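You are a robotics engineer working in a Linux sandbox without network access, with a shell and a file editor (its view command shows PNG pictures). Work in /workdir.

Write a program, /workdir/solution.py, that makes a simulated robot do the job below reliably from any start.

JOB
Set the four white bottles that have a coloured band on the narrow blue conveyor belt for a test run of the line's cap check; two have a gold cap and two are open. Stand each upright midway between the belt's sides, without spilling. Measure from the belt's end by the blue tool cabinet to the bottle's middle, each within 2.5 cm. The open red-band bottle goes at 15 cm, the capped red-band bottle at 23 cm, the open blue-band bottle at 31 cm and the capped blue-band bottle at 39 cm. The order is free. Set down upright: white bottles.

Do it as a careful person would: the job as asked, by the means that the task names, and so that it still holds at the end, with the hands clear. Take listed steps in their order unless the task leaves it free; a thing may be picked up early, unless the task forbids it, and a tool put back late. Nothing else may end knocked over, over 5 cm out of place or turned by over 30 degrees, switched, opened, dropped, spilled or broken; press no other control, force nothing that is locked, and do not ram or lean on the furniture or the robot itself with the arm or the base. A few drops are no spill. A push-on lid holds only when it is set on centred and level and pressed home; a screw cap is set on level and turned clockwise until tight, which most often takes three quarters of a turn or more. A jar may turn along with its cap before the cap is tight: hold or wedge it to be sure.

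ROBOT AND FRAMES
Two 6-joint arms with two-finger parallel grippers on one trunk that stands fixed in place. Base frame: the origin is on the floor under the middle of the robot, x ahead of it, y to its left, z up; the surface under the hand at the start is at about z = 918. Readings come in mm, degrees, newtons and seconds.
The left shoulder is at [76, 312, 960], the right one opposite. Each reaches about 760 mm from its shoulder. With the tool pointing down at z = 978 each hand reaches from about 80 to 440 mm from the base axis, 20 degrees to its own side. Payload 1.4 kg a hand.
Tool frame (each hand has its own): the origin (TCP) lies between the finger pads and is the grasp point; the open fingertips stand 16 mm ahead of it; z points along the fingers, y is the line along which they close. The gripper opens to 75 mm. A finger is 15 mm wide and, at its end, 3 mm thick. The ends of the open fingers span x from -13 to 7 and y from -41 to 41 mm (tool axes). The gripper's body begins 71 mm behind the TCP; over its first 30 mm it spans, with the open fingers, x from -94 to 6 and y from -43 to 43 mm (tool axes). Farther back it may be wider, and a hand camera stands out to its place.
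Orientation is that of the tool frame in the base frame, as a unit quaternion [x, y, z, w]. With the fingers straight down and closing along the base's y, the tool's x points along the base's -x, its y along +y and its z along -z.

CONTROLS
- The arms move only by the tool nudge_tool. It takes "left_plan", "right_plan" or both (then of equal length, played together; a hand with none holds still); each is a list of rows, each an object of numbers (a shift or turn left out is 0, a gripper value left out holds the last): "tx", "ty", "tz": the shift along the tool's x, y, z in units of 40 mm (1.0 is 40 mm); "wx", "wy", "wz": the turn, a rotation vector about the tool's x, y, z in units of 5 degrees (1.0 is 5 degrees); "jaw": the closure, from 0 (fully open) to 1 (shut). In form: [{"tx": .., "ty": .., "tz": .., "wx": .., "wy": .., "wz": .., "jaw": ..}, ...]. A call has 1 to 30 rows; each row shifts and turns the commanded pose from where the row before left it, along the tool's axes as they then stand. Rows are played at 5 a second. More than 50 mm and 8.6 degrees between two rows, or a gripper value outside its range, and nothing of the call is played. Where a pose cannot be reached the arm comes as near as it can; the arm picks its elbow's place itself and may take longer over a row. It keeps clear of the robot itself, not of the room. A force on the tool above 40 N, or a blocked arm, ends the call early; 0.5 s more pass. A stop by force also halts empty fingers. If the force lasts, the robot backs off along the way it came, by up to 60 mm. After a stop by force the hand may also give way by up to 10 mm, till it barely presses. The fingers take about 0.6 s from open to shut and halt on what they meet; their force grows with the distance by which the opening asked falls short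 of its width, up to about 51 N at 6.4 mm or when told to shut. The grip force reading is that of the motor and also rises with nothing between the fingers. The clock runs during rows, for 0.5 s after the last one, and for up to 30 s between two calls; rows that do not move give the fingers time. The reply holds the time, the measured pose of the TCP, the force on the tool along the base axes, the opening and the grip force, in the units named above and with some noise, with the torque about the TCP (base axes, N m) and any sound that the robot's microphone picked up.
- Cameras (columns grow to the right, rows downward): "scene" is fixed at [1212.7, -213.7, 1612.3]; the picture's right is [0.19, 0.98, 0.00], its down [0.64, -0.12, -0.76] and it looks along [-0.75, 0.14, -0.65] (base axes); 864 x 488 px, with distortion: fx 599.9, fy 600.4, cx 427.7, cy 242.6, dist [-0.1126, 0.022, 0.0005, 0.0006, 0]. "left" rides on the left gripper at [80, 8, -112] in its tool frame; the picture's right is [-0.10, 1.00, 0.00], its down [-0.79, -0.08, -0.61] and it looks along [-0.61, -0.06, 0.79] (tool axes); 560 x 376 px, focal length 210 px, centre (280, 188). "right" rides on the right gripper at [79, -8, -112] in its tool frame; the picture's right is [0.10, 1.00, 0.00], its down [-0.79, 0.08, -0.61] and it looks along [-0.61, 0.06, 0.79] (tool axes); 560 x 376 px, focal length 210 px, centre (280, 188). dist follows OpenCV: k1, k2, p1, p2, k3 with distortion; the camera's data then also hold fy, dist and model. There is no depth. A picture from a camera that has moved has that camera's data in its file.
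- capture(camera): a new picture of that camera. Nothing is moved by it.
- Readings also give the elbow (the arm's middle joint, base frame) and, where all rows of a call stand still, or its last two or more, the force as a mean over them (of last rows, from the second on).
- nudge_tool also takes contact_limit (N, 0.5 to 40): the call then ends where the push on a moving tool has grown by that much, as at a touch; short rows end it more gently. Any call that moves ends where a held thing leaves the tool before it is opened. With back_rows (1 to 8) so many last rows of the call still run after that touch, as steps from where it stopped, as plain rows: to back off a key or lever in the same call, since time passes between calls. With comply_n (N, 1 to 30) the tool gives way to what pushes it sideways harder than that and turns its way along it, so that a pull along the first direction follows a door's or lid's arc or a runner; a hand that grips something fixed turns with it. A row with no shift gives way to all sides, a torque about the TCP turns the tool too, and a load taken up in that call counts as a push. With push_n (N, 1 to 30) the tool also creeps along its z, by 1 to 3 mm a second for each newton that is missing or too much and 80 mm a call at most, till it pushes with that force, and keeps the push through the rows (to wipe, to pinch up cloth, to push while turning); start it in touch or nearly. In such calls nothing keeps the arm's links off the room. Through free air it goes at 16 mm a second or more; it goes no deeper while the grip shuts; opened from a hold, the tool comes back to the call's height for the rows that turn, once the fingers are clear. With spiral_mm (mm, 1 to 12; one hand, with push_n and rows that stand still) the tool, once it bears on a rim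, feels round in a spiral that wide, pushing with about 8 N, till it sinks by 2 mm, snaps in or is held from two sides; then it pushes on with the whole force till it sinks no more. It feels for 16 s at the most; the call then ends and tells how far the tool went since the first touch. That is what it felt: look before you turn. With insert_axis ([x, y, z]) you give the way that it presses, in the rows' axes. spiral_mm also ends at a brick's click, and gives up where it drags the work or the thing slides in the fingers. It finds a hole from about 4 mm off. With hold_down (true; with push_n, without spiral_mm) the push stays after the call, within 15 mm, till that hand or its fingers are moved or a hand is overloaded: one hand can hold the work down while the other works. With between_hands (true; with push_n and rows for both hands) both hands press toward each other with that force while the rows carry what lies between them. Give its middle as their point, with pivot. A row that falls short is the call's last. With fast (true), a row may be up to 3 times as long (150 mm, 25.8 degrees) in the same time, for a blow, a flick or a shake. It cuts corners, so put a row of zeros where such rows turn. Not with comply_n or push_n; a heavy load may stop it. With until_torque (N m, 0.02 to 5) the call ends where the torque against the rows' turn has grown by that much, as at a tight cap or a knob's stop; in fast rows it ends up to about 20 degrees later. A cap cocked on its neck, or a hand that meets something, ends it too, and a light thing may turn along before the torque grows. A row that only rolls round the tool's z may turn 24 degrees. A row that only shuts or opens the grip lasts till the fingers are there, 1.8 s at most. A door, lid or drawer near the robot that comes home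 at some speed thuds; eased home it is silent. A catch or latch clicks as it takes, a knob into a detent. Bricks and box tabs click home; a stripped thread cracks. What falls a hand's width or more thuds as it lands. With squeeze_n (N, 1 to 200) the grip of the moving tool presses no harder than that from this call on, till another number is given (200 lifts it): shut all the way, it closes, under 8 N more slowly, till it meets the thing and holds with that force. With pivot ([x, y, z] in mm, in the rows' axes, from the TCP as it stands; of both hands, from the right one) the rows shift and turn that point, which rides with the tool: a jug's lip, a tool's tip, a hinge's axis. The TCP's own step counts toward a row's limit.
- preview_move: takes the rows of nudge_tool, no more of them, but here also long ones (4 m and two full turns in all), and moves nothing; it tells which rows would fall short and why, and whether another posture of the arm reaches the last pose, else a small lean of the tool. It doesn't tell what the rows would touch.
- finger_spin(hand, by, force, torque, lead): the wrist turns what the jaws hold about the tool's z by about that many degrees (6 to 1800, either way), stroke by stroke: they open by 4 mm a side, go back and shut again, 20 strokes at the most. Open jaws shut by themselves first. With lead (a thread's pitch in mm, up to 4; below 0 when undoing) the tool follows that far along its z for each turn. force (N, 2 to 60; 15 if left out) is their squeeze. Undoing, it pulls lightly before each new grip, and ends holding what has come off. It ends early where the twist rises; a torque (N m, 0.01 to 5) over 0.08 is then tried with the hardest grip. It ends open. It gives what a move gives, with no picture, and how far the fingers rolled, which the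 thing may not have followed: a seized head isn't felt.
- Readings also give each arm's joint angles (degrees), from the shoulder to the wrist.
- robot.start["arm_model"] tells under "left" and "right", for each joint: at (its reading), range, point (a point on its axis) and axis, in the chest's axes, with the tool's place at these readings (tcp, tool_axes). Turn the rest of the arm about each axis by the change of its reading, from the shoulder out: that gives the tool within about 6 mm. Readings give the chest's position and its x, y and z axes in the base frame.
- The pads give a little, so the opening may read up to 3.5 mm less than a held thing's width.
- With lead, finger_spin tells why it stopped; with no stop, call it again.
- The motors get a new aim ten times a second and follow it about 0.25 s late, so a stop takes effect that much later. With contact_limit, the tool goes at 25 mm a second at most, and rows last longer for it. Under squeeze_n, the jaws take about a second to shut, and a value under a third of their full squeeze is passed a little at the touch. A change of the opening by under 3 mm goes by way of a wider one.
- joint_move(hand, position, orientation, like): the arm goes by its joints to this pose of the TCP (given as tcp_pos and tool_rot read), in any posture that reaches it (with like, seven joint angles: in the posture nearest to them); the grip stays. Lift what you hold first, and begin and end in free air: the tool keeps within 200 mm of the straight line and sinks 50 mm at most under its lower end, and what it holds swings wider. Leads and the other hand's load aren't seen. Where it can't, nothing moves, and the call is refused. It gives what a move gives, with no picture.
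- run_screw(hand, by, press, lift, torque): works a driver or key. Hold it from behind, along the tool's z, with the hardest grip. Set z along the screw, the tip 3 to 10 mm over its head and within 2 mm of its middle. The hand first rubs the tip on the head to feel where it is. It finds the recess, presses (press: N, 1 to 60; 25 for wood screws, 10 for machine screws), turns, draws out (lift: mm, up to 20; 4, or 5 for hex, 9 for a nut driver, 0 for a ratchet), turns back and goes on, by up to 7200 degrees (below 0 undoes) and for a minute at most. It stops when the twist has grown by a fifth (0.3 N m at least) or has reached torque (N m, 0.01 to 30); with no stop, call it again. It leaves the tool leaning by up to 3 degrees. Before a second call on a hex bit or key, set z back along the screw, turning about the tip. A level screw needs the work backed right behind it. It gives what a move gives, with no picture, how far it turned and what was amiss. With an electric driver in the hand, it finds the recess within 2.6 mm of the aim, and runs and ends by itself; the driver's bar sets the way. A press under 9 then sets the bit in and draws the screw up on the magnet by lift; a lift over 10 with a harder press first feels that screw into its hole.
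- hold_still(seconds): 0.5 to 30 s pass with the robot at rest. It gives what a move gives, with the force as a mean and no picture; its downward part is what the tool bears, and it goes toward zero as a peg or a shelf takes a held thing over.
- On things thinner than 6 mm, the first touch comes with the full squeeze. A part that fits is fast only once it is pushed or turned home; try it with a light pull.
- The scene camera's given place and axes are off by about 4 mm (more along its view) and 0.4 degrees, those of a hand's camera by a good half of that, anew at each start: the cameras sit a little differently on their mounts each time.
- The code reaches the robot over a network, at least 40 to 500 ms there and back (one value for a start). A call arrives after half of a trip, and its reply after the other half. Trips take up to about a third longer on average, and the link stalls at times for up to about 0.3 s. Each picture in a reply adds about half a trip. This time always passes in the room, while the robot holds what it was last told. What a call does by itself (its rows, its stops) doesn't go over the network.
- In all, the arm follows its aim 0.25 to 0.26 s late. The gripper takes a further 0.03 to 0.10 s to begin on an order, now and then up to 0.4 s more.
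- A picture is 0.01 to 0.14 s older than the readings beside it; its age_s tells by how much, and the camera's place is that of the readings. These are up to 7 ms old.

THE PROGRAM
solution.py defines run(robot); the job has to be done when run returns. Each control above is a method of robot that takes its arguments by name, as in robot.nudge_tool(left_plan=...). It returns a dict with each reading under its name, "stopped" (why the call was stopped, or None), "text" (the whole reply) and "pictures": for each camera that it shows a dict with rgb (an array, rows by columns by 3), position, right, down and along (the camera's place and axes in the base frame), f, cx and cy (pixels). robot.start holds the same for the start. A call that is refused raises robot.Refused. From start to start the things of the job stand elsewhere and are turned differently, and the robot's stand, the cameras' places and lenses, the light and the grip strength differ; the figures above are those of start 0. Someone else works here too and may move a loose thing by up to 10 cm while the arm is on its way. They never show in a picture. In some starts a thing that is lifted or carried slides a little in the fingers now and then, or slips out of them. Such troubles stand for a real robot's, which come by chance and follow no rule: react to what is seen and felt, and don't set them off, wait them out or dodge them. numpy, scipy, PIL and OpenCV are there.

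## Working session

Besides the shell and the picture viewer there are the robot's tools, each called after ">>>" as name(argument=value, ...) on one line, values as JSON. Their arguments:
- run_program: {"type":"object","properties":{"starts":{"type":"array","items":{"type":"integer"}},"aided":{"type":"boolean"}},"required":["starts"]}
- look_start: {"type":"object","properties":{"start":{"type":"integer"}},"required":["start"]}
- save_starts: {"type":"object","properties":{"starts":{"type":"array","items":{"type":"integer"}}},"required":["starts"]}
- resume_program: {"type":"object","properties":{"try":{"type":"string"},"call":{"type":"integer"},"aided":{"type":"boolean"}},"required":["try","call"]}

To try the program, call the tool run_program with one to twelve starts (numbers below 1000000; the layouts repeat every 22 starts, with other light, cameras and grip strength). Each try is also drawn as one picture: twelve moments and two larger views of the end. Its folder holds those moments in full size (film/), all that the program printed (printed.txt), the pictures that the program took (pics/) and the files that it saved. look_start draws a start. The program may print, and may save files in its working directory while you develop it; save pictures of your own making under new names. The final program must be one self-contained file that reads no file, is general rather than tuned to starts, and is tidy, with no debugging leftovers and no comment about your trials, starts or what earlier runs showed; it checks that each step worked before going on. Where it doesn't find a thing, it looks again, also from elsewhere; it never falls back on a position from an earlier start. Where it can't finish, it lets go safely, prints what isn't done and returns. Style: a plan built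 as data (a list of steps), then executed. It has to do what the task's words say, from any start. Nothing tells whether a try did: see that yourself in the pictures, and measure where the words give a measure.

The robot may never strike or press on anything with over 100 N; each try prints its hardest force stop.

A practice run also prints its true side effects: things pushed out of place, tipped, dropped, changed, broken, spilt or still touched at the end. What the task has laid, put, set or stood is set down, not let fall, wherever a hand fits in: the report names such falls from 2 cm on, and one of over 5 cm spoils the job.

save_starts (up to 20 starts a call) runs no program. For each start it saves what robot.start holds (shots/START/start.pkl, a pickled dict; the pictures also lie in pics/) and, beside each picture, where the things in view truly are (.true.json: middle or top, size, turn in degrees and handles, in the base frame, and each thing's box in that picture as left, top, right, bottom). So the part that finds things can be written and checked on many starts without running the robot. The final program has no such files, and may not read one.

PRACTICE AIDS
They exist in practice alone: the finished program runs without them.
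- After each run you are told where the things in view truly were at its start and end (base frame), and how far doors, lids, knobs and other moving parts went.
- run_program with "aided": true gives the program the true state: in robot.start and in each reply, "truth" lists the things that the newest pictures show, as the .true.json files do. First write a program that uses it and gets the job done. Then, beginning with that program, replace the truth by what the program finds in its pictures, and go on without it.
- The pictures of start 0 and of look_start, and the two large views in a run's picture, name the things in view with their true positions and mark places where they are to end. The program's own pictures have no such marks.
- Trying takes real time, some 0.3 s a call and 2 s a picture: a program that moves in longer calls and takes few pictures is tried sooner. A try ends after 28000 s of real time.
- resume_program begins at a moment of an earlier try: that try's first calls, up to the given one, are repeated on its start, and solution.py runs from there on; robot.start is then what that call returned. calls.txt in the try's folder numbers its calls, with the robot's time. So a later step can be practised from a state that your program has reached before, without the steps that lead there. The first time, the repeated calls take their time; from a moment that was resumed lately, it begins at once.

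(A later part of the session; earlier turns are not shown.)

```bash
cd /workdir; cat dev/src/e_job.py
```

```text
# ---------------------------------------------------------------- the job

Held = namedtuple("Held", "kind foot axis")             # the bottle in the hand, in the tool frame

# A lookout faces the point (u, v), with the TCP this far from the arm's base, this high and this steep.
TABLE_LOOKOUTS = ((260, 220, 190, 1130, 52), (80, 220, 220, 1130, 52), (450, 200, 240, 1140, 52),
                  (150, 80, 360, 1130, 52), (400, 80, 360, 1130, 52))
END_LOOKOUTS = ((110, 0, 410, 1120, 50), (30, 0, 370, 1140, 50), (180, 0, 450, 1100, 50), (0, 0, 420, 1120, 50))
ABOVE_BOTTLES = TABLE_Z + BOTTLE_HEIGHT + 45            # a height of the TCP
CLOSE_RANGE = 260.0                                     # within it the hand sees better than the scene camera
ALONG_RANGE, ACROSS_TOLERANCE = (-12.0, 18.0), 8.0
EMPTY_GAP = 15.0
RIM_TOUCH = 0.5                                         # a held bottle leans a little and lands on its rim


def require(condition, problem):
    if not condition:
        raise Setback(problem)


def distance(a, b):
    return np.hypot(*(a[:2] - b[:2]))


def identify(sightings, kinds, known_feet):
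    """Tell the sightings apart by their tops, and by where each bottle was seen last."""
    def stayed(sighting, kind):
        return kind in known_feet and distance(known_feet[kind], sighting.foot) < 20

    def evidence(sighting, kind):
        return 1.6 * stayed(sighting, kind) - abs(sighting.gold - kind.capped)

    found = {}
    for colour in LEAST_TINT:
        pair = [kind for kind in kinds if kind.colour == colour]
        seen = [s for s in sightings if s.colour == colour
                and s.quality > (0.5 if any(stayed(s, kind) for kind in pair) else 0.65)][:len(pair)]
        options = sorted(((sum(map(evidence, seen, order)), order)
                          for order in itertools.permutations(pair, len(seen))), reverse=True)
        if len(options) == 1 or options[0][0] > options[1][0] + 0.5:
            found.update(zip(options[0][1], seen))
    return found


class Job:
    """What is known of the station, and the steps that plans are made of.

    All places are those that the scene camera gives; the hand finds its own among them by sight.
    """

    def __init__(self, robot):
        self.robot = robot
        self.hands = [Hand(robot, side) for side in ("left", "right")]
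        self.hand = self.belt = self.held = None
        self.scene_turn = np.eye(3)
        self.sides_known = self.end_known = False       # of the belt, among the scene camera's places
        self.feet, self.in_sight = {}, set()
        self.failures = Counter()
        self.creep = 2.0                                # the arm stretches as it is relieved of its weight

    # -------- seeing

    def picture(self, camera):
        view = View(self.robot.capture(camera=camera)["pictures"][camera])
        if camera == "scene":
            view.rotate(self.scene_turn, view.position)
        return view

    def on_surface(self, points):
        """These points, dropped onto the belt or the table."""
        on_belt = np.abs(self.belt.from_base(points)[..., 1:2]) < BELT_HALF_WIDTH
        return points * [1, 1, 0] + np.where(on_belt, BELT_Z, TABLE_Z) * UP

    def holds(self, kind):
        return bool(self.held) and self.held.kind == kind

    def held_foot(self):
        return self.hand.pose.position + self.hand.pose.rotation @ self.held.foot

    def is_in_place(self, kind):
        if kind not in self.feet or self.holds(kind):
            return False
        along, across, _ = self.belt.from_base(self.feet[kind])
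        return ALONG_RANGE[0] < along - GOALS[kind] < ALONG_RANGE[1] and abs(across) < ACROSS_TOLERANCE

    def standing_bottles(self, view, height_spread):
        """The sightings, by kind, of the bottles that stand on the table or the belt."""
        places = self.on_surface(self.belt.to_base(grid(np.arange(-80, 660, 3), np.arange(-30, 420, 3), [0])))
        sightings = bottles_in(view, places, height_spread=height_spread)
        if self.held:
            to_held = self.held_foot() + BAND[0] * UP - view.position
            sightings = [s for s in sightings if s.colour != self.held.kind.colour
                         or np.linalg.norm(np.cross(to_held, unit(s.foot + BAND[0] * UP - view.position))) > 35]
        return identify(sightings, [kind for kind in GOALS if not self.holds(kind)], self.feet)

    def check_grip(self, view):
        """Measure how the bottle sits in the fingers now."""
        kind, foot, axis = self.held
        require(self.hand.gap > EMPTY_GAP, f"the {name_of(kind)} has left the fingers")
        changes = grid(np.arange(-24, 25, 6), np.arange(-51, 10, 3), np.arange(-9, 10, 3))  # tilt, slide, depth
        rotations = self.hand.pose.rotation @ turn(changes[:, :1] * [0, 1, 0])
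        feet = foot + changes[:, 1:2] * axis + changes[:, 2:] * np.cross([0, -1, 0], axis)
        sightings = bottles_in(view, self.hand.pose.position + np.einsum("nij,nj->ni", rotations, feet),
                               rotations @ axis, height_spread=5.0, tilt_spread=6.0)
        sighting = next((s for s in sightings if s.colour == kind.colour), None)
        require(sighting, f"the {name_of(kind)} isn't seen in the fingers")
        position, rotation = self.hand.pose
        self.held = Held(kind, (sighting.foot - position) @ rotation, sighting.axis @ rotation)

    def held_in_scene(self, scene):
        """Where the scene picture shows the held bottle's foot, as a list of one place or none."""
        steps, axis = np.arange(-18, 19, 3), self.hand.pose.rotation @ self.held.axis
        sightings = bottles_in(scene, self.held_foot() + grid(steps, steps, [0]), axis)
        return [s.foot for s in sightings if s.colour == self.held.kind.colour and s.quality > 0.55][:1]

    def look(self):
        """Look with both cameras, and bring the places of the bottles and of the hand up to date.

        Gives the hand's view and its sightings of standing bottles.
        """
        view, scene = self.hand.view(self.belt.yaw), self.picture("scene")
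        if self.held:
            self.check_grip(view)
        from_scene = self.standing_bottles(scene, 0.1)
        self.feet.update({kind: self.on_surface(sighting.foot) for kind, sighting in from_scene.items()})
        seen = self.standing_bottles(view, 5.0)
        ranges = {kind: np.linalg.norm(sighting.foot - view.position) for kind, sighting in seen.items()}
        marks = [(s.foot - self.feet[kind], [1.5 + ranges[kind] / 80] * 2 + [s.height_doubt + 0.3])
                 for kind, s in seen.items() if kind in self.feet]
        if self.held:
            marks += [(self.held_foot() - foot, [3.5, 3.5, np.inf]) for foot in self.held_in_scene(scene)]
        error = self.hand.locate(*map(np.array, zip(*marks)), view) if marks else np.zeros(3)
        for kind, sighting in seen.items():
            foot = self.on_surface(sighting.foot - error)
            if ranges[kind] < CLOSE_RANGE or kind not in self.feet or (
                    kind not in from_scene and distance(foot, self.feet[kind]) > 15):
                self.feet[kind] = foot
        self.in_sight = set(from_scene) | set(seen)
        return view, seen

    def close_look(self, kind):
        """The sighting of the bottle that should stand in front of the hand."""
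        expected = self.feet[kind]
        sighting = self.look()[1].get(kind) or self.look()[1].get(kind)
        require(sighting and distance(self.feet[kind], expected) < 20, f"the {name_of(kind)} isn't where it was")
        return sighting

    # -------- getting about

    def space(self):
        idle = next(hand for hand in self.hands if hand is not self.hand)
        return Space(self.belt, self.hand.arm, self.hand.offset, self.hand.twist, idle.spheres())

    def obstacles(self):
        return [foot for kind, foot in self.feet.items() if not self.holds(kind)]

    def is_free(self, stance, apart_from=None, gap=NARROW_GAP, margin=3):
        """Whether the hand all but reaches this stance and has room there."""
        space, others = self.space(), [foot for kind, foot in self.feet.items() if kind != apart_from]
        return (space.reachable(stance, LONGEST_STRETCH + 6)
                and space.clearances(stance, hand_spheres(gap), others).min() > margin)

    def carried(self, gap):
        """The hand and what it holds, as spheres in the tool frame."""
        return np.vstack([hand_spheres(gap)] + ([bottle_spheres(self.held.foot, self.held.axis)] if self.held else []))

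    def route(self, goal, longest_leg=130.0):
        """Stances on a clear way to the goal, close enough together to keep the arm's sag small."""
        _, corners = plan_path(self.space(), self.hand.stance, goal, self.carried(self.hand.gap), self.obstacles(),
                               keep_low=bool(self.held))
        if corners is None:
            raise NoWay("there is no clear way")
        stances = []
        for start, end in zip(corners, corners[1:]):
            count = int(np.ceil((np.linalg.norm((end - start) * [1, 1, 1, 2, 2]) - 3) / longest_leg))
            stances += list(np.linspace(start, end, count + 1)[1:])
        return stances

    def travel(self, goal, pace=BRISK):
        for stance in self.route(goal):
            self.hand.move(stance, pace)

    def tour(self, lookouts):
        """What is seen from each of these lookouts in turn, as far as there is a way to it."""
        for u, v, radius, height, pitch in lookouts:
            yaw = self.hand.arm.azimuth(self.belt.to_base([u, v, 0]))
            try:
                self.travel(np.r_[(self.hand.arm.base + radius * level_direction(yaw))[:2], height, yaw, pitch])
            except NoWay:
                continue
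            yield self.look()

    # -------- handling the held bottle

    def stance_for(self, foot, yaw):
        """The stance in which the held bottle is upright with its foot at this point."""
        pitch = np.degrees(np.arctan2(-self.held.axis[2], -self.held.axis[0]))
        return np.r_[foot - tool_rotation(yaw, pitch) @ self.held.foot, yaw, pitch]

    def carry_to(self, foot, yaw, highest_hold=np.inf):
        """Bring the held bottle low over a place, making a new way whenever something has shifted."""
        kind = self.held.kind
        for _ in range(6):
            hold = -self.held.foot @ self.held.axis
            require(hold < highest_hold, f"the {name_of(kind)} has slid in the fingers")
            require(self.is_free(self.stance_for(foot, yaw), kind),
                    f"the {name_of(kind)} can't be set down there as it is held")
            too_low = foot[2] + carry_height(hold) - self.held_foot()[2]
            if too_low > 6:
                self.hand.move(backed_off(self.hand.stance, 0, too_low), SLOW)
            grip, obstacles = self.held.foot, dict(self.feet)
            for stance in self.route(self.stance_for(foot + carry_height(hold) * UP, yaw), longest_leg=85.0):
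                self.hand.move(stance, CAREFUL if stance[2] > self.hand.stance[2] - 10 else SLOW)
                self.look()
                if np.linalg.norm(self.held.foot - grip) > 4 or any(
                        distance(place, obstacles.get(other, np.zeros(3))) > 12 for other, place in self.feet.items()):
                    break
            else:
                return
        raise Setback(f"the {name_of(kind)} doesn't arrive")

    def lower_onto(self, foot, yaw):
        """Lower the held bottle till the hand stops sinking, and take the pressure off again."""
        aim = foot - self.creep * level_direction(self.hand.arm.azimuth(foot))
        self.hand.settle(self.stance_for(aim + HOVER * UP, yaw), 2.0)
        self.hand.move(self.stance_for(aim + 4 * UP, yaw), SLOW)
        pressed = 0.0                                   # how far the command has sunk without the hand
        for _ in range(12):
            before = self.held_foot()
            self.hand.shift((aim - before) * [0.5, 0.5, 0] - 4 * UP, SLOW)
            height, sunk = self.held_foot()[2] - foot[2], before[2] - self.held_foot()[2]
            pressed = max(pressed + 4 - sunk, 0)
            if sunk < 1 and pressed > np.interp(height, [2, 10], [7, 20]):
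                self.hand.correct((height - RIM_TOUCH) * UP)
                self.hand.shift((pressed - 3) * UP, SLOW)
                crept = (self.held_foot() - aim) @ level_direction(self.hand.arm.azimuth(foot))
                self.creep = np.clip((self.creep + 2 * crept) / 3, 0, 7)
                return
        raise Setback(f"the {name_of(self.held.kind)} doesn't come to rest")

    def resting_place(self, yaw):
        """The nearest spot on the table or the belt's middle that has room for the held bottle and the hand."""
        here, space = self.held_foot(), self.space()
        spots = self.on_surface(self.belt.to_base(grid(np.arange(0, 520, 8), [0, *range(90, 370, 8)], [0])))
        stances = self.stance_for(here + 12 * UP, yaw) + np.pad(spots - here, ((0, 0), (0, 2)))
        roomy = space.clearances(stances, self.carried(NARROW_GAP), self.obstacles()).min(-1) > 14
        return min(spots[roomy & space.reachable(stances)], key=lambda spot: distance(spot, here),
                   default=self.on_surface(here))

    def put_down(self):
        """Stand the held bottle on the nearest free spot or, if it can't be brought there, where it hangs."""
        for may_carry in (True, True, False, False):
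            upright = (self.hand.pose.rotation @ self.held.axis) @ UP > np.cos(np.radians(8))
            if self.hand.gap < EMPTY_GAP or (upright and self.held_foot()[2] < BELT_Z + 3):
                return
            try:
                if may_carry:
                    self.look()
                yaw = self.hand.stance[3]
                spot = self.resting_place(yaw) if may_carry else self.on_surface(self.held_foot())
                if distance(spot, self.held_foot()) > 10:
                    self.carry_to(spot, yaw)
                self.lower_onto(spot, yaw)
                return
            except Setback as problem:
                print(f"The bottle isn't put down yet, as {problem}.")

    def let_go(self):
        """Open the fingers and draw them back from the standing bottle."""
        self.feet[self.held.kind] = self.on_surface(self.held_foot())
        self.held = None
        self.hand.open_to(NARROW_GAP)
        self.hand.move(stand_off(self.hand.stance), CAREFUL)

    # -------- steps: getting the picture

    def sight_belt(self, hand):
        """Look for the belt with the scene camera and, failing that, with the camera of this hand, if any."""
        scene = self.picture("scene")
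        in_scene = belt_in(scene)[0]
        rough = in_scene or (hand and belt_in(self.picture(hand.side))[0])
        if rough:
            yaw = rough.yaw
            if not in_scene:                            # the scene camera knows its heading better than a hand
                yaw -= turn_of(room_rotation(scene, yaw, 4.0))[2]
            self.scene_turn = room_rotation(scene, yaw, 0.5) @ self.scene_turn
            self.belt, end_shown = belt_in(self.picture("scene") if in_scene else hand.view(yaw))
            self.sides_known, self.end_known = bool(in_scene), bool(in_scene and end_shown)

    def find_belt(self):
        """Find the belt, if need be with the hands raised, and take the arm that is nearer to the bottles' places."""
        if self.hand:
            return
        for hand in [None] + 2 * self.hands:
            if hand:
                hand.rise(min(hand.stance[2] + 40, ABOVE_BOTTLES + 80), 50)
            self.sight_belt(hand)
            if self.belt:
                break
        require(self.belt, "the belt isn't found")
        middle = self.belt.to_base([np.mean(list(GOALS.values())), 0, 0])
        self.hand = min(self.hands, key=lambda hand: distance(hand.arm.base, middle))
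        self.feet = {kind: s.foot for kind, s in self.standing_bottles(self.picture("scene"), 0.1).items()}

    def free_hand(self):
        """Stand whatever is still held on a safe spot, and raise the empty hand above the bottles."""
        if self.held:
            self.put_down()
            self.let_go()
        if self.hand.stance[2] < ABOVE_BOTTLES + 20:
            self.hand.rise(ABOVE_BOTTLES + 25, 50)
        self.hand.open_to(FULL_GAP)

    def find_bottles(self):
        """Find all four bottles, from as many lookouts as that takes."""
        found = set()
        for _, seen_by_hand in self.tour(TABLE_LOOKOUTS):
            found |= self.in_sight
            if seen_by_hand and len(found) == len(GOALS):
                break
        self.feet = {kind: foot for kind, foot in self.feet.items() if kind in found}
        require(found, "no bottle is found")

    def find_end(self):
        """If the scene camera doesn't show the belt's end, look for it till two of the hand's views agree."""
        ends = []
        for view, _ in self.tour(() if self.end_known else END_LOOKOUTS):
            fit = fit_belt(view, self.belt, np.arange(0, 480, 5))
            along, shown = find_belt_end(view, fit) if fit else (0.0, False)
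            if shown:
                ends.append(along)
                agreeing = [other for other in ends if abs(other - along) < 8]
                if len(agreeing) > 1:
                    self.belt = (self.belt if self.sides_known else fit).shifted(np.mean(agreeing))
                    self.sides_known = self.end_known = True
                    break
        require(self.end_known, "the belt's end can't be made out")

    # -------- steps: moving one bottle

    def check_move(self, move):
        foot = backed_off(move.pick, move.grip.depth, 0)
        require(move.kind in self.feet and distance(self.feet[move.kind], foot) < 20,
                f"the {name_of(move.kind)} isn't where it was")
        require(self.is_free(self.pick_stance(move), move.kind) and self.is_free(move.place, move.kind),
                "something has come in the way")

    def pick_stance(self, move):
        return holding_stance(self.feet[move.kind], move.grip, *move.pick[3:])

    def approach(self, move):
        """Come over the bottle, see that all is as planned, and go down behind it."""
        self.check_move(move)
        for back, pitch in ((70, np.clip(move.pick[4] + 10, 38, 55)), (STAND_OFF, move.pick[4])):
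            above = np.r_[backed_off(move.pick, back, 0)[:2], ABOVE_BOTTLES, move.pick[3], pitch]
            if self.is_free(above, gap=FULL_GAP):
                self.travel(above)
                break
        self.look()
        self.check_move(move)
        stances = self.pick_stance(move), stand_off(self.pick_stance(move))
        if not all(self.is_free(stance, move.kind, FULL_GAP, margin=18) for stance in stances):
            self.hand.open_to(NARROW_GAP + 2)
        self.travel(stances[1], CAREFUL)

    def grasp(self, move):
        """Bring the fingers round the bottle by sight and shut them."""
        if abs(self.close_look(move.kind).gold - move.kind.capped) > 0.7:
            self.feet = {kind._replace(capped=kind.capped != (kind.colour == move.kind.colour)): foot
                         for kind, foot in self.feet.items()}
            raise Setback(f"the two {move.kind.colour}-band bottles were mistaken for each other")
        self.check_move(move)
        self.hand.settle(stand_off(self.pick_stance(move)), 4.0)
        self.hand.move(backed_off(self.pick_stance(move), 3, 3), CAREFUL)
        for _ in range(3):
            self.close_look(move.kind)
            error = self.hand.stance - self.pick_stance(move)
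            if np.hypot(*error[:2]) < 2.5 and abs(error[2]) < 4:
                break
            self.hand.settle(self.pick_stance(move), 1.5)
        position, rotation = self.hand.pose
        self.held = Held(move.kind, (self.feet[move.kind] - position) @ rotation, UP @ rotation)
        self.hand.shut()
        radius = BODY_RADIUS if move.grip.height < SHOULDER_HEIGHT else CAP_RADIUS if move.kind.capped else NECK_RADIUS
        require(abs(self.hand.gap + 1 - 2 * radius) < 5, f"the fingers haven't shut well on the {name_of(move.kind)}")

    def lift(self, move):
        self.hand.move(backed_off(self.hand.stance, 0, LIFT), SLOW)
        self.look()

    def carry(self, move):
        highest_hold = LABEL[1] + 3 if move.grip.height < SHOULDER_HEIGHT else BOTTLE_HEIGHT - 3
        self.carry_to(self.belt.to_base(move.spot), move.place[3], highest_hold)

    def set_down(self, move):
        """Stand the bottle on the belt, again if the pictures then show it off its place."""
        for allowed in (3.5, 3.5, 4.5, ACROSS_TOLERANCE - 2):
            self.lower_onto(self.belt.to_base(move.spot), move.place[3])
            height = self.held_foot()[2]
            view = self.look()[0]
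            self.hand.correct((self.held_foot()[2] - height) * UP, view)
            fit = fit_belt(view, self.belt, move.spot[0] + np.arange(-140, 141, 4))
            if fit:
                self.hand.correct(fit.end - self.belt.end)
            along, across, _ = self.belt.from_base(self.held_foot()) - move.spot
            if abs(across) < allowed and abs(along) < 1.5 * allowed:
                return
            self.hand.move(self.stance_for(self.held_foot() + HOVER * UP, move.place[3]), SLOW)
        raise Setback(f"the {name_of(move.kind)} doesn't get to the belt's middle")

    def release(self, move):
        self.let_go()
        self.close_look(move.kind)
        require(self.is_in_place(move.kind), f"the {name_of(move.kind)} stands off its place")


Step = namedtuple("Step", "action arguments", defaults=[()])

SURVEY = [Step(Job.find_belt), Step(Job.free_hand), Step(Job.find_bottles), Step(Job.find_end)]
MOST_PLANS, MOST_REPEATS = 12, 5


def make_plan(job):
    """The steps that take the bottles which aren't yet in place to the belt."""
    waiting = [kind for kind in job.feet if not job.is_in_place(kind)]
    moves = plan_moves(job.space(), job.feet, waiting, job.failures)
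    require(moves, "no bottle that is left can be taken")
    plan = []
    for move in moves:
        plan += [Step(Job.find_bottles)] if plan else []
        plan += [Step(action, (move,))
                 for action in (Job.approach, Job.grasp, Job.lift, Job.carry, Job.set_down, Job.release)]
        plan += [Step(Job.free_hand)]
    return plan


def execute(job, plan):
    for step in plan:
        try:
            step.action(job, *step.arguments)
        except Setback:
            job.failures.update((move.kind, move.grip) for move in step.arguments)
            raise


def run(robot):
    job, problems = Job(robot), Counter()
    for plans_left in range(MOST_PLANS, -1, -1):
        try:
            execute(job, SURVEY)
            if all(map(job.is_in_place, GOALS)) or not plans_left or MOST_REPEATS in problems.values():
                break
            execute(job, make_plan(job))
        except (Setback, robot.Refused) as problem:
            problems[str(problem)] += 1
            print(f"Looking again, as {problem}.")
    for kind, along in GOALS.items():
        print(f"{'Done' if job.is_in_place(kind) else 'NOT DONE'}: the {name_of(kind)} at {along / 10:.0f} cm.")
```

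```bash
cd /workdir; cat dev/src/c_plan.py
```

```text
# ---------------------------------------------------------------- the arm and its surroundings

# A stance is the row [x, y, z, yaw, pitch]: the TCP, and the way the fingers point while they
# close along a level line. Pitch counts downwards.
Pose = namedtuple("Pose", "position rotation")

UPPER_ARM, FOREARM, FOREARM_BEND = 264.0, 252.2, 13.76
SHOULDER_OFFSET, WRIST_LENGTH = 20.0, 74.0
WRIST_IN_TOOL = np.array([-44.0, 0.0, -166.2])
LONGEST_STRETCH = 513.0         # from shoulder to wrist, a little short of a straight arm
ELBOW = 4                       # the elbow's place among the links' spheres
FULL_GAP, NARROW_GAP = 75.0, 56.0

# The conveyor station's fixed parts, as boxes in the belt's frame: u from, u to, v from, v to, top.
TABLE = (-130, 2500, -600, 395, 914)
FIXTURES = {"end stop": (-48, -28, -48, 48, 952),
            "end rail": (-110, -70, -110, 395, 935), "photo sensor": (66, 94, 32, 74, 970),
            "control panel": (12, 483, -270, -68, 976), "counter": (148, 268, -135, -78, 1017),
            "panel switches": (30, 460, -250, -100, 1015), "gate": (412, 502, 46, 70, 964),
            "gate handle": (440, 456, 50, 66, 1046), "lamp base": (528, 732, 138, 362, 940),
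            "lamp switch": (544, 580, 162, 198, 966), "lamp": (528, 732, 308, 362, 1134),
            "cap tester": (790, 1000, 70, 340, 1100)}


def tool_rotation(yaw, pitch):
    pitch = np.radians(pitch)[..., None]
    along = np.cos(pitch) * level_direction(yaw) - np.sin(pitch) * UP
    closing = level_direction(yaw + 90.0)
    return np.stack([np.cross(closing, along), closing, along], -1)


def pose_of(stance):
    return Pose(stance[..., :3], tool_rotation(stance[..., 3], stance[..., 4]))


def stance_of(pose):
    yaw = bearing(np.cross(pose.rotation[:, 1], UP))
    along = pose.rotation[:, 2]
    return np.r_[pose.position, yaw, np.degrees(np.arctan2(-along[2], along @ level_direction(yaw)))]


def backed_off(stance, back, up):
    moved = np.array(stance, float)
    moved[..., :3] += np.asarray(up)[..., None] * UP - back * level_direction(moved[..., 3])
    return moved


def hand_spheres(gap):
    """Fingers, gripper and camera as rows of x, y, z, radius in the tool frame."""
    fingers = [(x, side * (gap / 2 + thickness - 3), z, 4)
               for side in (-1, 1)
               for z, thickness, xs in ((13, 4, (3, -9)), (-8, 8, (3, -18)), (-28, 14, (3, -16, -35)),
                                        (-48, 20, (3, -24, -50)), (-68, 24, (3, -22, -46, -70)))
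               for x in xs]
    body = [(x, y, -88, 21) for x in (-14, -44, -74) for y in (-30, 0, 30)]
    camera = [(x, 0, -123, 13) for x in (5, 25, 45, 65)] + [(86, y, -120, 14) for y in (-8, 8)]
    return np.array(fingers + body + camera + [(-44, 0, -125, 34), (-44, 0, -160, 36), (-105, 0, -166, 38)], float)


def bottle_spheres(foot, axis):
    rim = unit(np.cross(axis, level_direction(np.arange(15.0, 360.0, 60.0))))
    return np.array([np.r_[foot + 5 * axis + 13 * out, 5] for out in rim]
                    + [np.r_[foot + height * axis, BODY_RADIUS] for height in (20, 40, 60, 80)])


class Arm:
    """Reach and link positions of one arm, for tool poses as its motors read them."""

    def __init__(self, start, side):
        self.base = np.array(start["arm_model"][side]["point"][0]) * [1, 1, 0] + start["chest position"]

    def azimuth(self, points):
        return bearing(points[..., :3] - self.base)

    def solve(self, pose):
        """The stretch from shoulder to wrist, the least room left in a joint, and the links' spheres."""
        along = pose.rotation[..., 2]
        centre = pose.position + pose.rotation @ WRIST_IN_TOOL
        out = unit((centre - self.base) * [1, 1, 0])
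        pointing = unit((along * out).sum(-1, keepdims=True) * out + along * UP)
        wrist, shoulder = centre - WRIST_LENGTH * pointing, self.base + SHOULDER_OFFSET * out
        stretch = np.linalg.norm(wrist - shoulder, axis=-1)
        span = np.clip(stretch, 20, UPPER_ARM + FOREARM)
        upper = (np.arctan2((wrist - shoulder)[..., 2], ((wrist - shoulder) * out).sum(-1))
                 + np.arccos(np.minimum((UPPER_ARM ** 2 + span ** 2 - FOREARM ** 2) / (2 * UPPER_ARM * span), 1)))
        elbow = shoulder + UPPER_ARM * (np.cos(upper)[..., None] * out + np.sin(upper)[..., None] * UP)

        def elevation(vectors):
            return np.degrees(np.arctan2(vectors[..., 2], (vectors * out).sum(-1)))

        def angle(a, b):
            return np.degrees(np.arccos(np.clip((a * b).sum(-1), -1, 1)))

        forearm = elevation(wrist - elbow) - FOREARM_BEND
        room = np.min([178 - np.degrees(upper), 175 - np.degrees(upper) + forearm,
                       88 - np.abs(forearm - elevation(pointing)), 88 - angle(along, pointing),
                       118 - angle(pose.rotation[..., 0], np.cross(np.cross(UP, out), pointing)),
                       90 - np.abs(bearing(out)), np.linalg.norm((centre - self.base)[..., :2], axis=-1) - 50], axis=0)
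        slope = np.radians(forearm)[..., None]
        bracket = elbow + 55 * (np.cos(slope) * UP - np.sin(slope) * out)
        points = ([shoulder + share * (elbow - shoulder) for share in np.linspace(0.5, 1, 5)]
                  + [bracket + share * (wrist - bracket) for share in np.linspace(0.1, 1, 6)] + [(wrist + centre) / 2])
        radii = np.broadcast_to(np.array([32] * 4 + [42] + [32] * 5 + [40, 38])[:, None], stretch.shape + (12, 1))
        return stretch, room, np.concatenate([np.stack(points, -2), radii], -1)


def placed_spheres(spheres, pose):
    centres = pose.position[..., None, :] + spheres[:, :3] @ np.swapaxes(pose.rotation, -1, -2)
    return np.concatenate([centres, np.broadcast_to(spheres[:, 3:], centres.shape[:-1] + (1,))], -1)


class Space:
    """What the working arm has to keep clear of: the station and the rest of the robot.

    The hand truly stands `offset` short of its reading, and is turned from it by `twist`.
    """

    def __init__(self, belt, arm, offset, twist, other_arm_spheres):
        self.belt, self.arm, self.offset, self.twist = belt, arm, offset, twist
        self.other_arm_spheres = other_arm_spheres
        self.table, *self.fixtures = [((u0 + u1) / 2, (v0 + v1) / 2, (u1 - u0) / 2, (v1 - v0) / 2, 0, top)
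                                      for u0, u1, v0, v1, top in (TABLE, *FIXTURES.values())]
        self.fixtures += [self.column(np.zeros(3), 45, 2000), self.column(arm.base, 55, arm.base[2] + 35)]

    def column(self, position, radius, top):
        return (*self.belt.from_base(position)[:2], 0, 0, radius, top)

    def reach(self, stances):
        position, rotation = pose_of(stances)
        stretch, room, spheres = self.arm.solve(Pose(position + self.offset, rotation @ self.twist.T))
        return stretch, room, spheres - np.r_[self.offset, 0]

    def reachable(self, stances, allowed_stretch=0.0, allowed_room=np.inf):
        stretch, room, _ = self.reach(stances)
        return (stretch < max(LONGEST_STRETCH, allowed_stretch)) & (room > min(2, allowed_room))

    def clearances(self, stances, carried, bottle_feet, sag=0.0, with_table=True):
        """For each stance, the distance to all that is fixed, and then to each of these bottles."""
        spheres = np.concatenate([placed_spheres(carried, pose_of(stances)), self.reach(stances)[2]], -2)
        u, v, z = np.moveaxis(self.belt.from_base(spheres[..., :3]).astype(np.float32), -1, 0)
        radii = spheres[..., 3].astype(np.float32)

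        def gap_to(shape):
            middle_u, middle_v, half_u, half_v, rounding, top = map(np.float32, shape)
            beside = np.hypot(np.maximum(np.abs(u - middle_u) - half_u, 0),
                              np.maximum(np.abs(v - middle_v) - half_v, 0)) - rounding
            return (np.hypot(np.maximum(beside, 0), np.maximum(z - top - np.float32(sag), 0)) - radii).min(-1)

        fixed = [gap_to(shape) for shape in self.fixtures + with_table * [self.table]]
        for *centre, radius in self.other_arm_spheres:
            if np.linalg.norm(stances[..., :3] - centre, axis=-1).min(initial=np.inf) < 300:
                fixed.append((np.linalg.norm(spheres[..., :3] - centre, axis=-1) - radii - radius).min(-1))
        bottles = [gap_to(self.column(foot, BODY_RADIUS, foot[2] + BOTTLE_HEIGHT)) for foot in bottle_feet]
        return np.stack([np.min(fixed, axis=0)] + bottles, -1)


# ---------------------------------------------------------------- planning

Move = namedtuple("Move", "kind grip pick place spot")  # spot: where it goes, in the belt's frame
Grip = namedtuple("Grip", "height depth steepest cost")  # depth: how far the TCP passes the bottle's axis

# The camera hangs under the hand, so the flat hand of a long reach has to take a bottle high up.
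GRIPS = (Grip(50, 3, 55, 0), Grip(59, 2, 55, 12), Grip(85, 0, 28, 60), Grip(85, -5, 18, 75),
         Grip(86, -9, 13, 130))
PITCHES = np.arange(10.0, 56.0, 2.5)
PICK_YAWS, PLACE_YAWS = np.arange(-70.0, 71.0, 10.0), np.arange(-30.0, 31.0, 6.0)
STAND_OFF, LIFT, HOVER = 45.0, 32.0, 15.0
LEAST_CLEARANCE, AMPLE_CLEARANCE, SAG = 9.0, 32.0, 10.0
# The goals count from where the belt's flat top ends, but the belt reaches 2 cm farther round its
# roller. The first aim suits both measures; the others, given with their cost, save reach.
AIMS = ((-2.0, 0.0), (4.0, 45.0), (11.0, 90.0))


def carry_height(hold):
    """How high a bottle held this far above its foot is carried.

    Should it slip, it falls only a little, and the fingers don't snap shut on its top edge.
    """
    return 18.0 if hold < SHOULDER_HEIGHT else 28.0


def crowding_cost(clearance):
    return np.where(clearance < LEAST_CLEARANCE, np.inf, np.maximum(AMPLE_CLEARANCE - clearance, 0) ** 2 / 3)


def holding_stance(feet, grip, yaw, pitch):
    """The stance that holds a bottle standing at `feet` with this grip."""
    position = feet + grip.height * UP + grip.depth * level_direction(yaw)
    return np.concatenate([position, np.stack(np.broadcast_arrays(yaw, pitch), -1)], -1)


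def stand_off(stance):
    """Behind a standing bottle, as high above it as still lets the camera see its label."""
    pitch = np.radians(stance[..., 4])
    camera_height = stance[..., 2] - TABLE_Z + 112 * np.sin(pitch) - 80 * np.cos(pitch)
    in_view = (STAND_OFF + 110) * np.tan(pitch) + LABEL[0] - camera_height
    return backed_off(stance, STAND_OFF, np.clip(in_view, 20, 45))


def sight_clearances(stances, bottle_feet):
    """How far each bottle keeps from the line on which the hand's camera sees what is between the fingers."""
    behind = -level_direction(stances[..., None, 3])
    to_bottles = (np.array(bottle_feet) - stances[..., None, :3]) * [1, 1, 0]
    back = np.clip((to_bottles * behind).sum(-1, keepdims=True), 40, 180)
    return np.linalg.norm(to_bottles - back * behind, axis=-1) - BODY_RADIUS - 5


def hand_options(space, feet, extra_costs, yaws, lift, bottle_feet):
    """Ways to hold a bottle that stands at one of `feet`, indexed by grip, pitch and choice.

    Gives their stances, their costs, and their clearances on the way in and out.
    """
    pitch, index, yaw = grid(PITCHES, np.arange(len(feet)), yaws).reshape(len(PITCHES), -1, 3).transpose(2, 0, 1)
    feet, extra_costs = np.asarray(feet)[index.astype(int)], np.asarray(extra_costs)[index.astype(int)]
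    stances = np.array([holding_stance(feet, grip, space.arm.azimuth(feet) + yaw, pitch) for grip in GRIPS])
    way = np.array([stances + share * (stand_off(stances) - stances) for share in (0, 0.33, 0.67, 1)])
    usable = space.reachable(way).all(0) & space.reachable(backed_off(stances, 0, lift))
    usable &= np.array([pitch <= grip.steepest for grip in GRIPS])
    clearances = np.zeros(stances.shape[:-1] + (1 + len(bottle_feet),))
    clearances[usable] = space.clearances(way[:, usable], hand_spheres(NARROW_GAP), bottle_feet).min(0)
    clearances[..., 1:] = np.minimum(clearances[..., 1:], sight_clearances(stances, bottle_feet))
    strain = np.maximum(space.reach(stances)[0] - 492, 0) ** 2 / 10
    return stances, np.where(usable, extra_costs + strain + (yaw / 12) ** 2, np.inf), clearances


def best_move(kind, picks, places, present, belt, failures):
    """The cheapest way to take a bottle and set it down among the obstacles numbered `present`."""
    costs = [cost + crowding_cost(clearances[..., present].min(-1)) for _, cost, clearances in (picks, places)]
    grip_costs = [grip.cost + 150 * max(failures[kind, grip] - 1, 0) for grip in GRIPS]
    total = costs[0].min(-1) + costs[1].min(-1) + np.add.outer(grip_costs, np.abs(PITCHES - 42) / 2)
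    chosen = np.unravel_index(total.argmin(), total.shape)
    pick, place = (options[0][chosen][cost[chosen].argmin()] for options, cost in zip((picks, places), costs))
    grip = GRIPS[chosen[0]]
    return total[chosen], Move(kind, grip, pick, place, belt.from_base(backed_off(place, grip.depth, -grip.height)[:3]))


def possible_ways(arm, start, goal, rises):
    """Ways from one stance to another as five corners each: up, across with a swerve, down."""
    span = goal - start
    sideways = unit(np.cross(UP, span[:3]))
    ways = []
    for rise, swerve, share, pull, (early, late) in itertools.product(
            rises, (0, -35, 35, -75, 75, -125, 125), (0.25, 0.6), (0, 1), ((0, 1), (0, 0.3), (0.7, 1))):
        corners = np.array([start, start, start + share * span, goal, goal])
        corners[1:4, 2] = np.maximum(corners[1:4, 2], min(start[2], goal[2]) + rise)
        corners[2, :3] += swerve * sideways
        corners[1:4, 3:] = start[3:] + np.outer([early, early + share * (late - early), late], span[3:])
        for end, corner in ((start, corners[1]), (goal, corners[3])):   # the arm reaches less far higher up
            corner[:3] -= pull * (corner[2] - end[2]) * level_direction(arm.azimuth(end))
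        ways.append(corners)
    return np.unique(ways, axis=0)


def plan_path(space, start, goal, carried, bottle_feet, keep_low, rises=(0, 20, 45, 75, 105, 140)):
    """The cost and the corners of the best clear way from one stance to another, or infinity and None."""
    def clearances_at(stances):
        return space.clearances(stances, carried, bottle_feet, SAG, with_table=not keep_low)

    ways = possible_ways(space.arm, start, goal, rises)
    legs = np.diff(ways, axis=1)
    lengths = np.linalg.norm(legs * [1, 1, 1, 2, 2], axis=-1)
    effort = lengths.sum(1) + 6 * keep_low * (ways[..., 2].max(1) - max(start[2], goal[2]))
    least = np.minimum(clearances_at(np.array([start, goal])).min(0) - 1, LEAST_CLEARANCE)
    stretch, room, _ = space.reach(np.array([start, goal]))
    best_cost, best = np.inf, None
    for batch in np.array_split(np.argsort(effort), len(ways) // 30 + 1):
        if effort[batch[0]] >= best_cost:
            break
        stances = ways[batch, :-1, None] + np.linspace(1 / 14, 1, 14)[:, None] * legs[batch, :, None]
        clearances = clearances_at(stances)
        usable = (clearances >= least).all(-1) & space.reachable(stances, stretch.max() + 1, room[0] - 1)
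        crowding = (np.maximum(AMPLE_CLEARANCE - clearances, 0) ** 2).sum(-1).mean(-1) * lengths[batch] / 100
        costs = np.where(usable.all((1, 2)), effort[batch] + crowding.sum(1), np.inf)
        if costs.min() < best_cost:
            best_cost, best = costs.min(), ways[batch[costs.argmin()]]
    return best_cost, best


def low_carry_cost(space, move, foot, bottle_feet):
    """What the detours and narrows cost if the bottle is carried just above the table."""
    position, rotation = pose_of(move.pick)
    carried = np.vstack([hand_spheres(2 * BODY_RADIUS), bottle_spheres((foot - position) @ rotation, UP @ rotation)])
    start, goal = backed_off([move.pick, move.place], 0, carry_height(move.grip.height))
    cost, _ = plan_path(space, start, goal, carried, bottle_feet, keep_low=True, rises=(0, 20))
    return min(cost - np.linalg.norm((goal - start)[:3]), 1000) / 4


def plan_moves(space, feet, waiting, failures):
    """The order and the grips for the waiting bottles: as many as can be moved, with the most room.

    `failures` counts how often each grip has failed on each bottle; one that keeps failing is avoided.
    """
    goals = {kind: [space.belt.to_base([GOALS[kind] + aim, 0, BELT_Z]) for aim, _ in AIMS] for kind in waiting}
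    obstacles = list(feet.values()) + [goals[kind][0] for kind in waiting]
    options = {kind: (hand_options(space, [feet[kind]], [0], PICK_YAWS, LIFT, obstacles),
                      hand_options(space, goals[kind], [cost for _, cost in AIMS], PLACE_YAWS, 0, obstacles))
               for kind in waiting}

    @functools.cache
    def best_plan(moved):
        """The number of bottles left over, the cost and the moves, once these bottles are on the belt."""
        plans = [(len(waiting) - len(moved), 0.0, [])]
        for kind in (kind for kind in waiting if kind not in moved):
            present = [len(feet) + waiting.index(other) if other in moved else index
                       for index, other in enumerate(feet) if other != kind]
            columns = [0] + [1 + index for index in present]
            cost, move = best_move(kind, *options[kind], columns, space.belt, failures)
            if np.isfinite(cost):
                cost += low_carry_cost(space, move, feet[kind], [obstacles[index] for index in present])
                left_over, later_cost, later_moves = best_plan(moved | {kind})
                plans.append((left_over, cost + later_cost, [move] + later_moves))
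        return min(plans, key=lambda plan: plan[:2])

    return best_plan(frozenset())[2]
```

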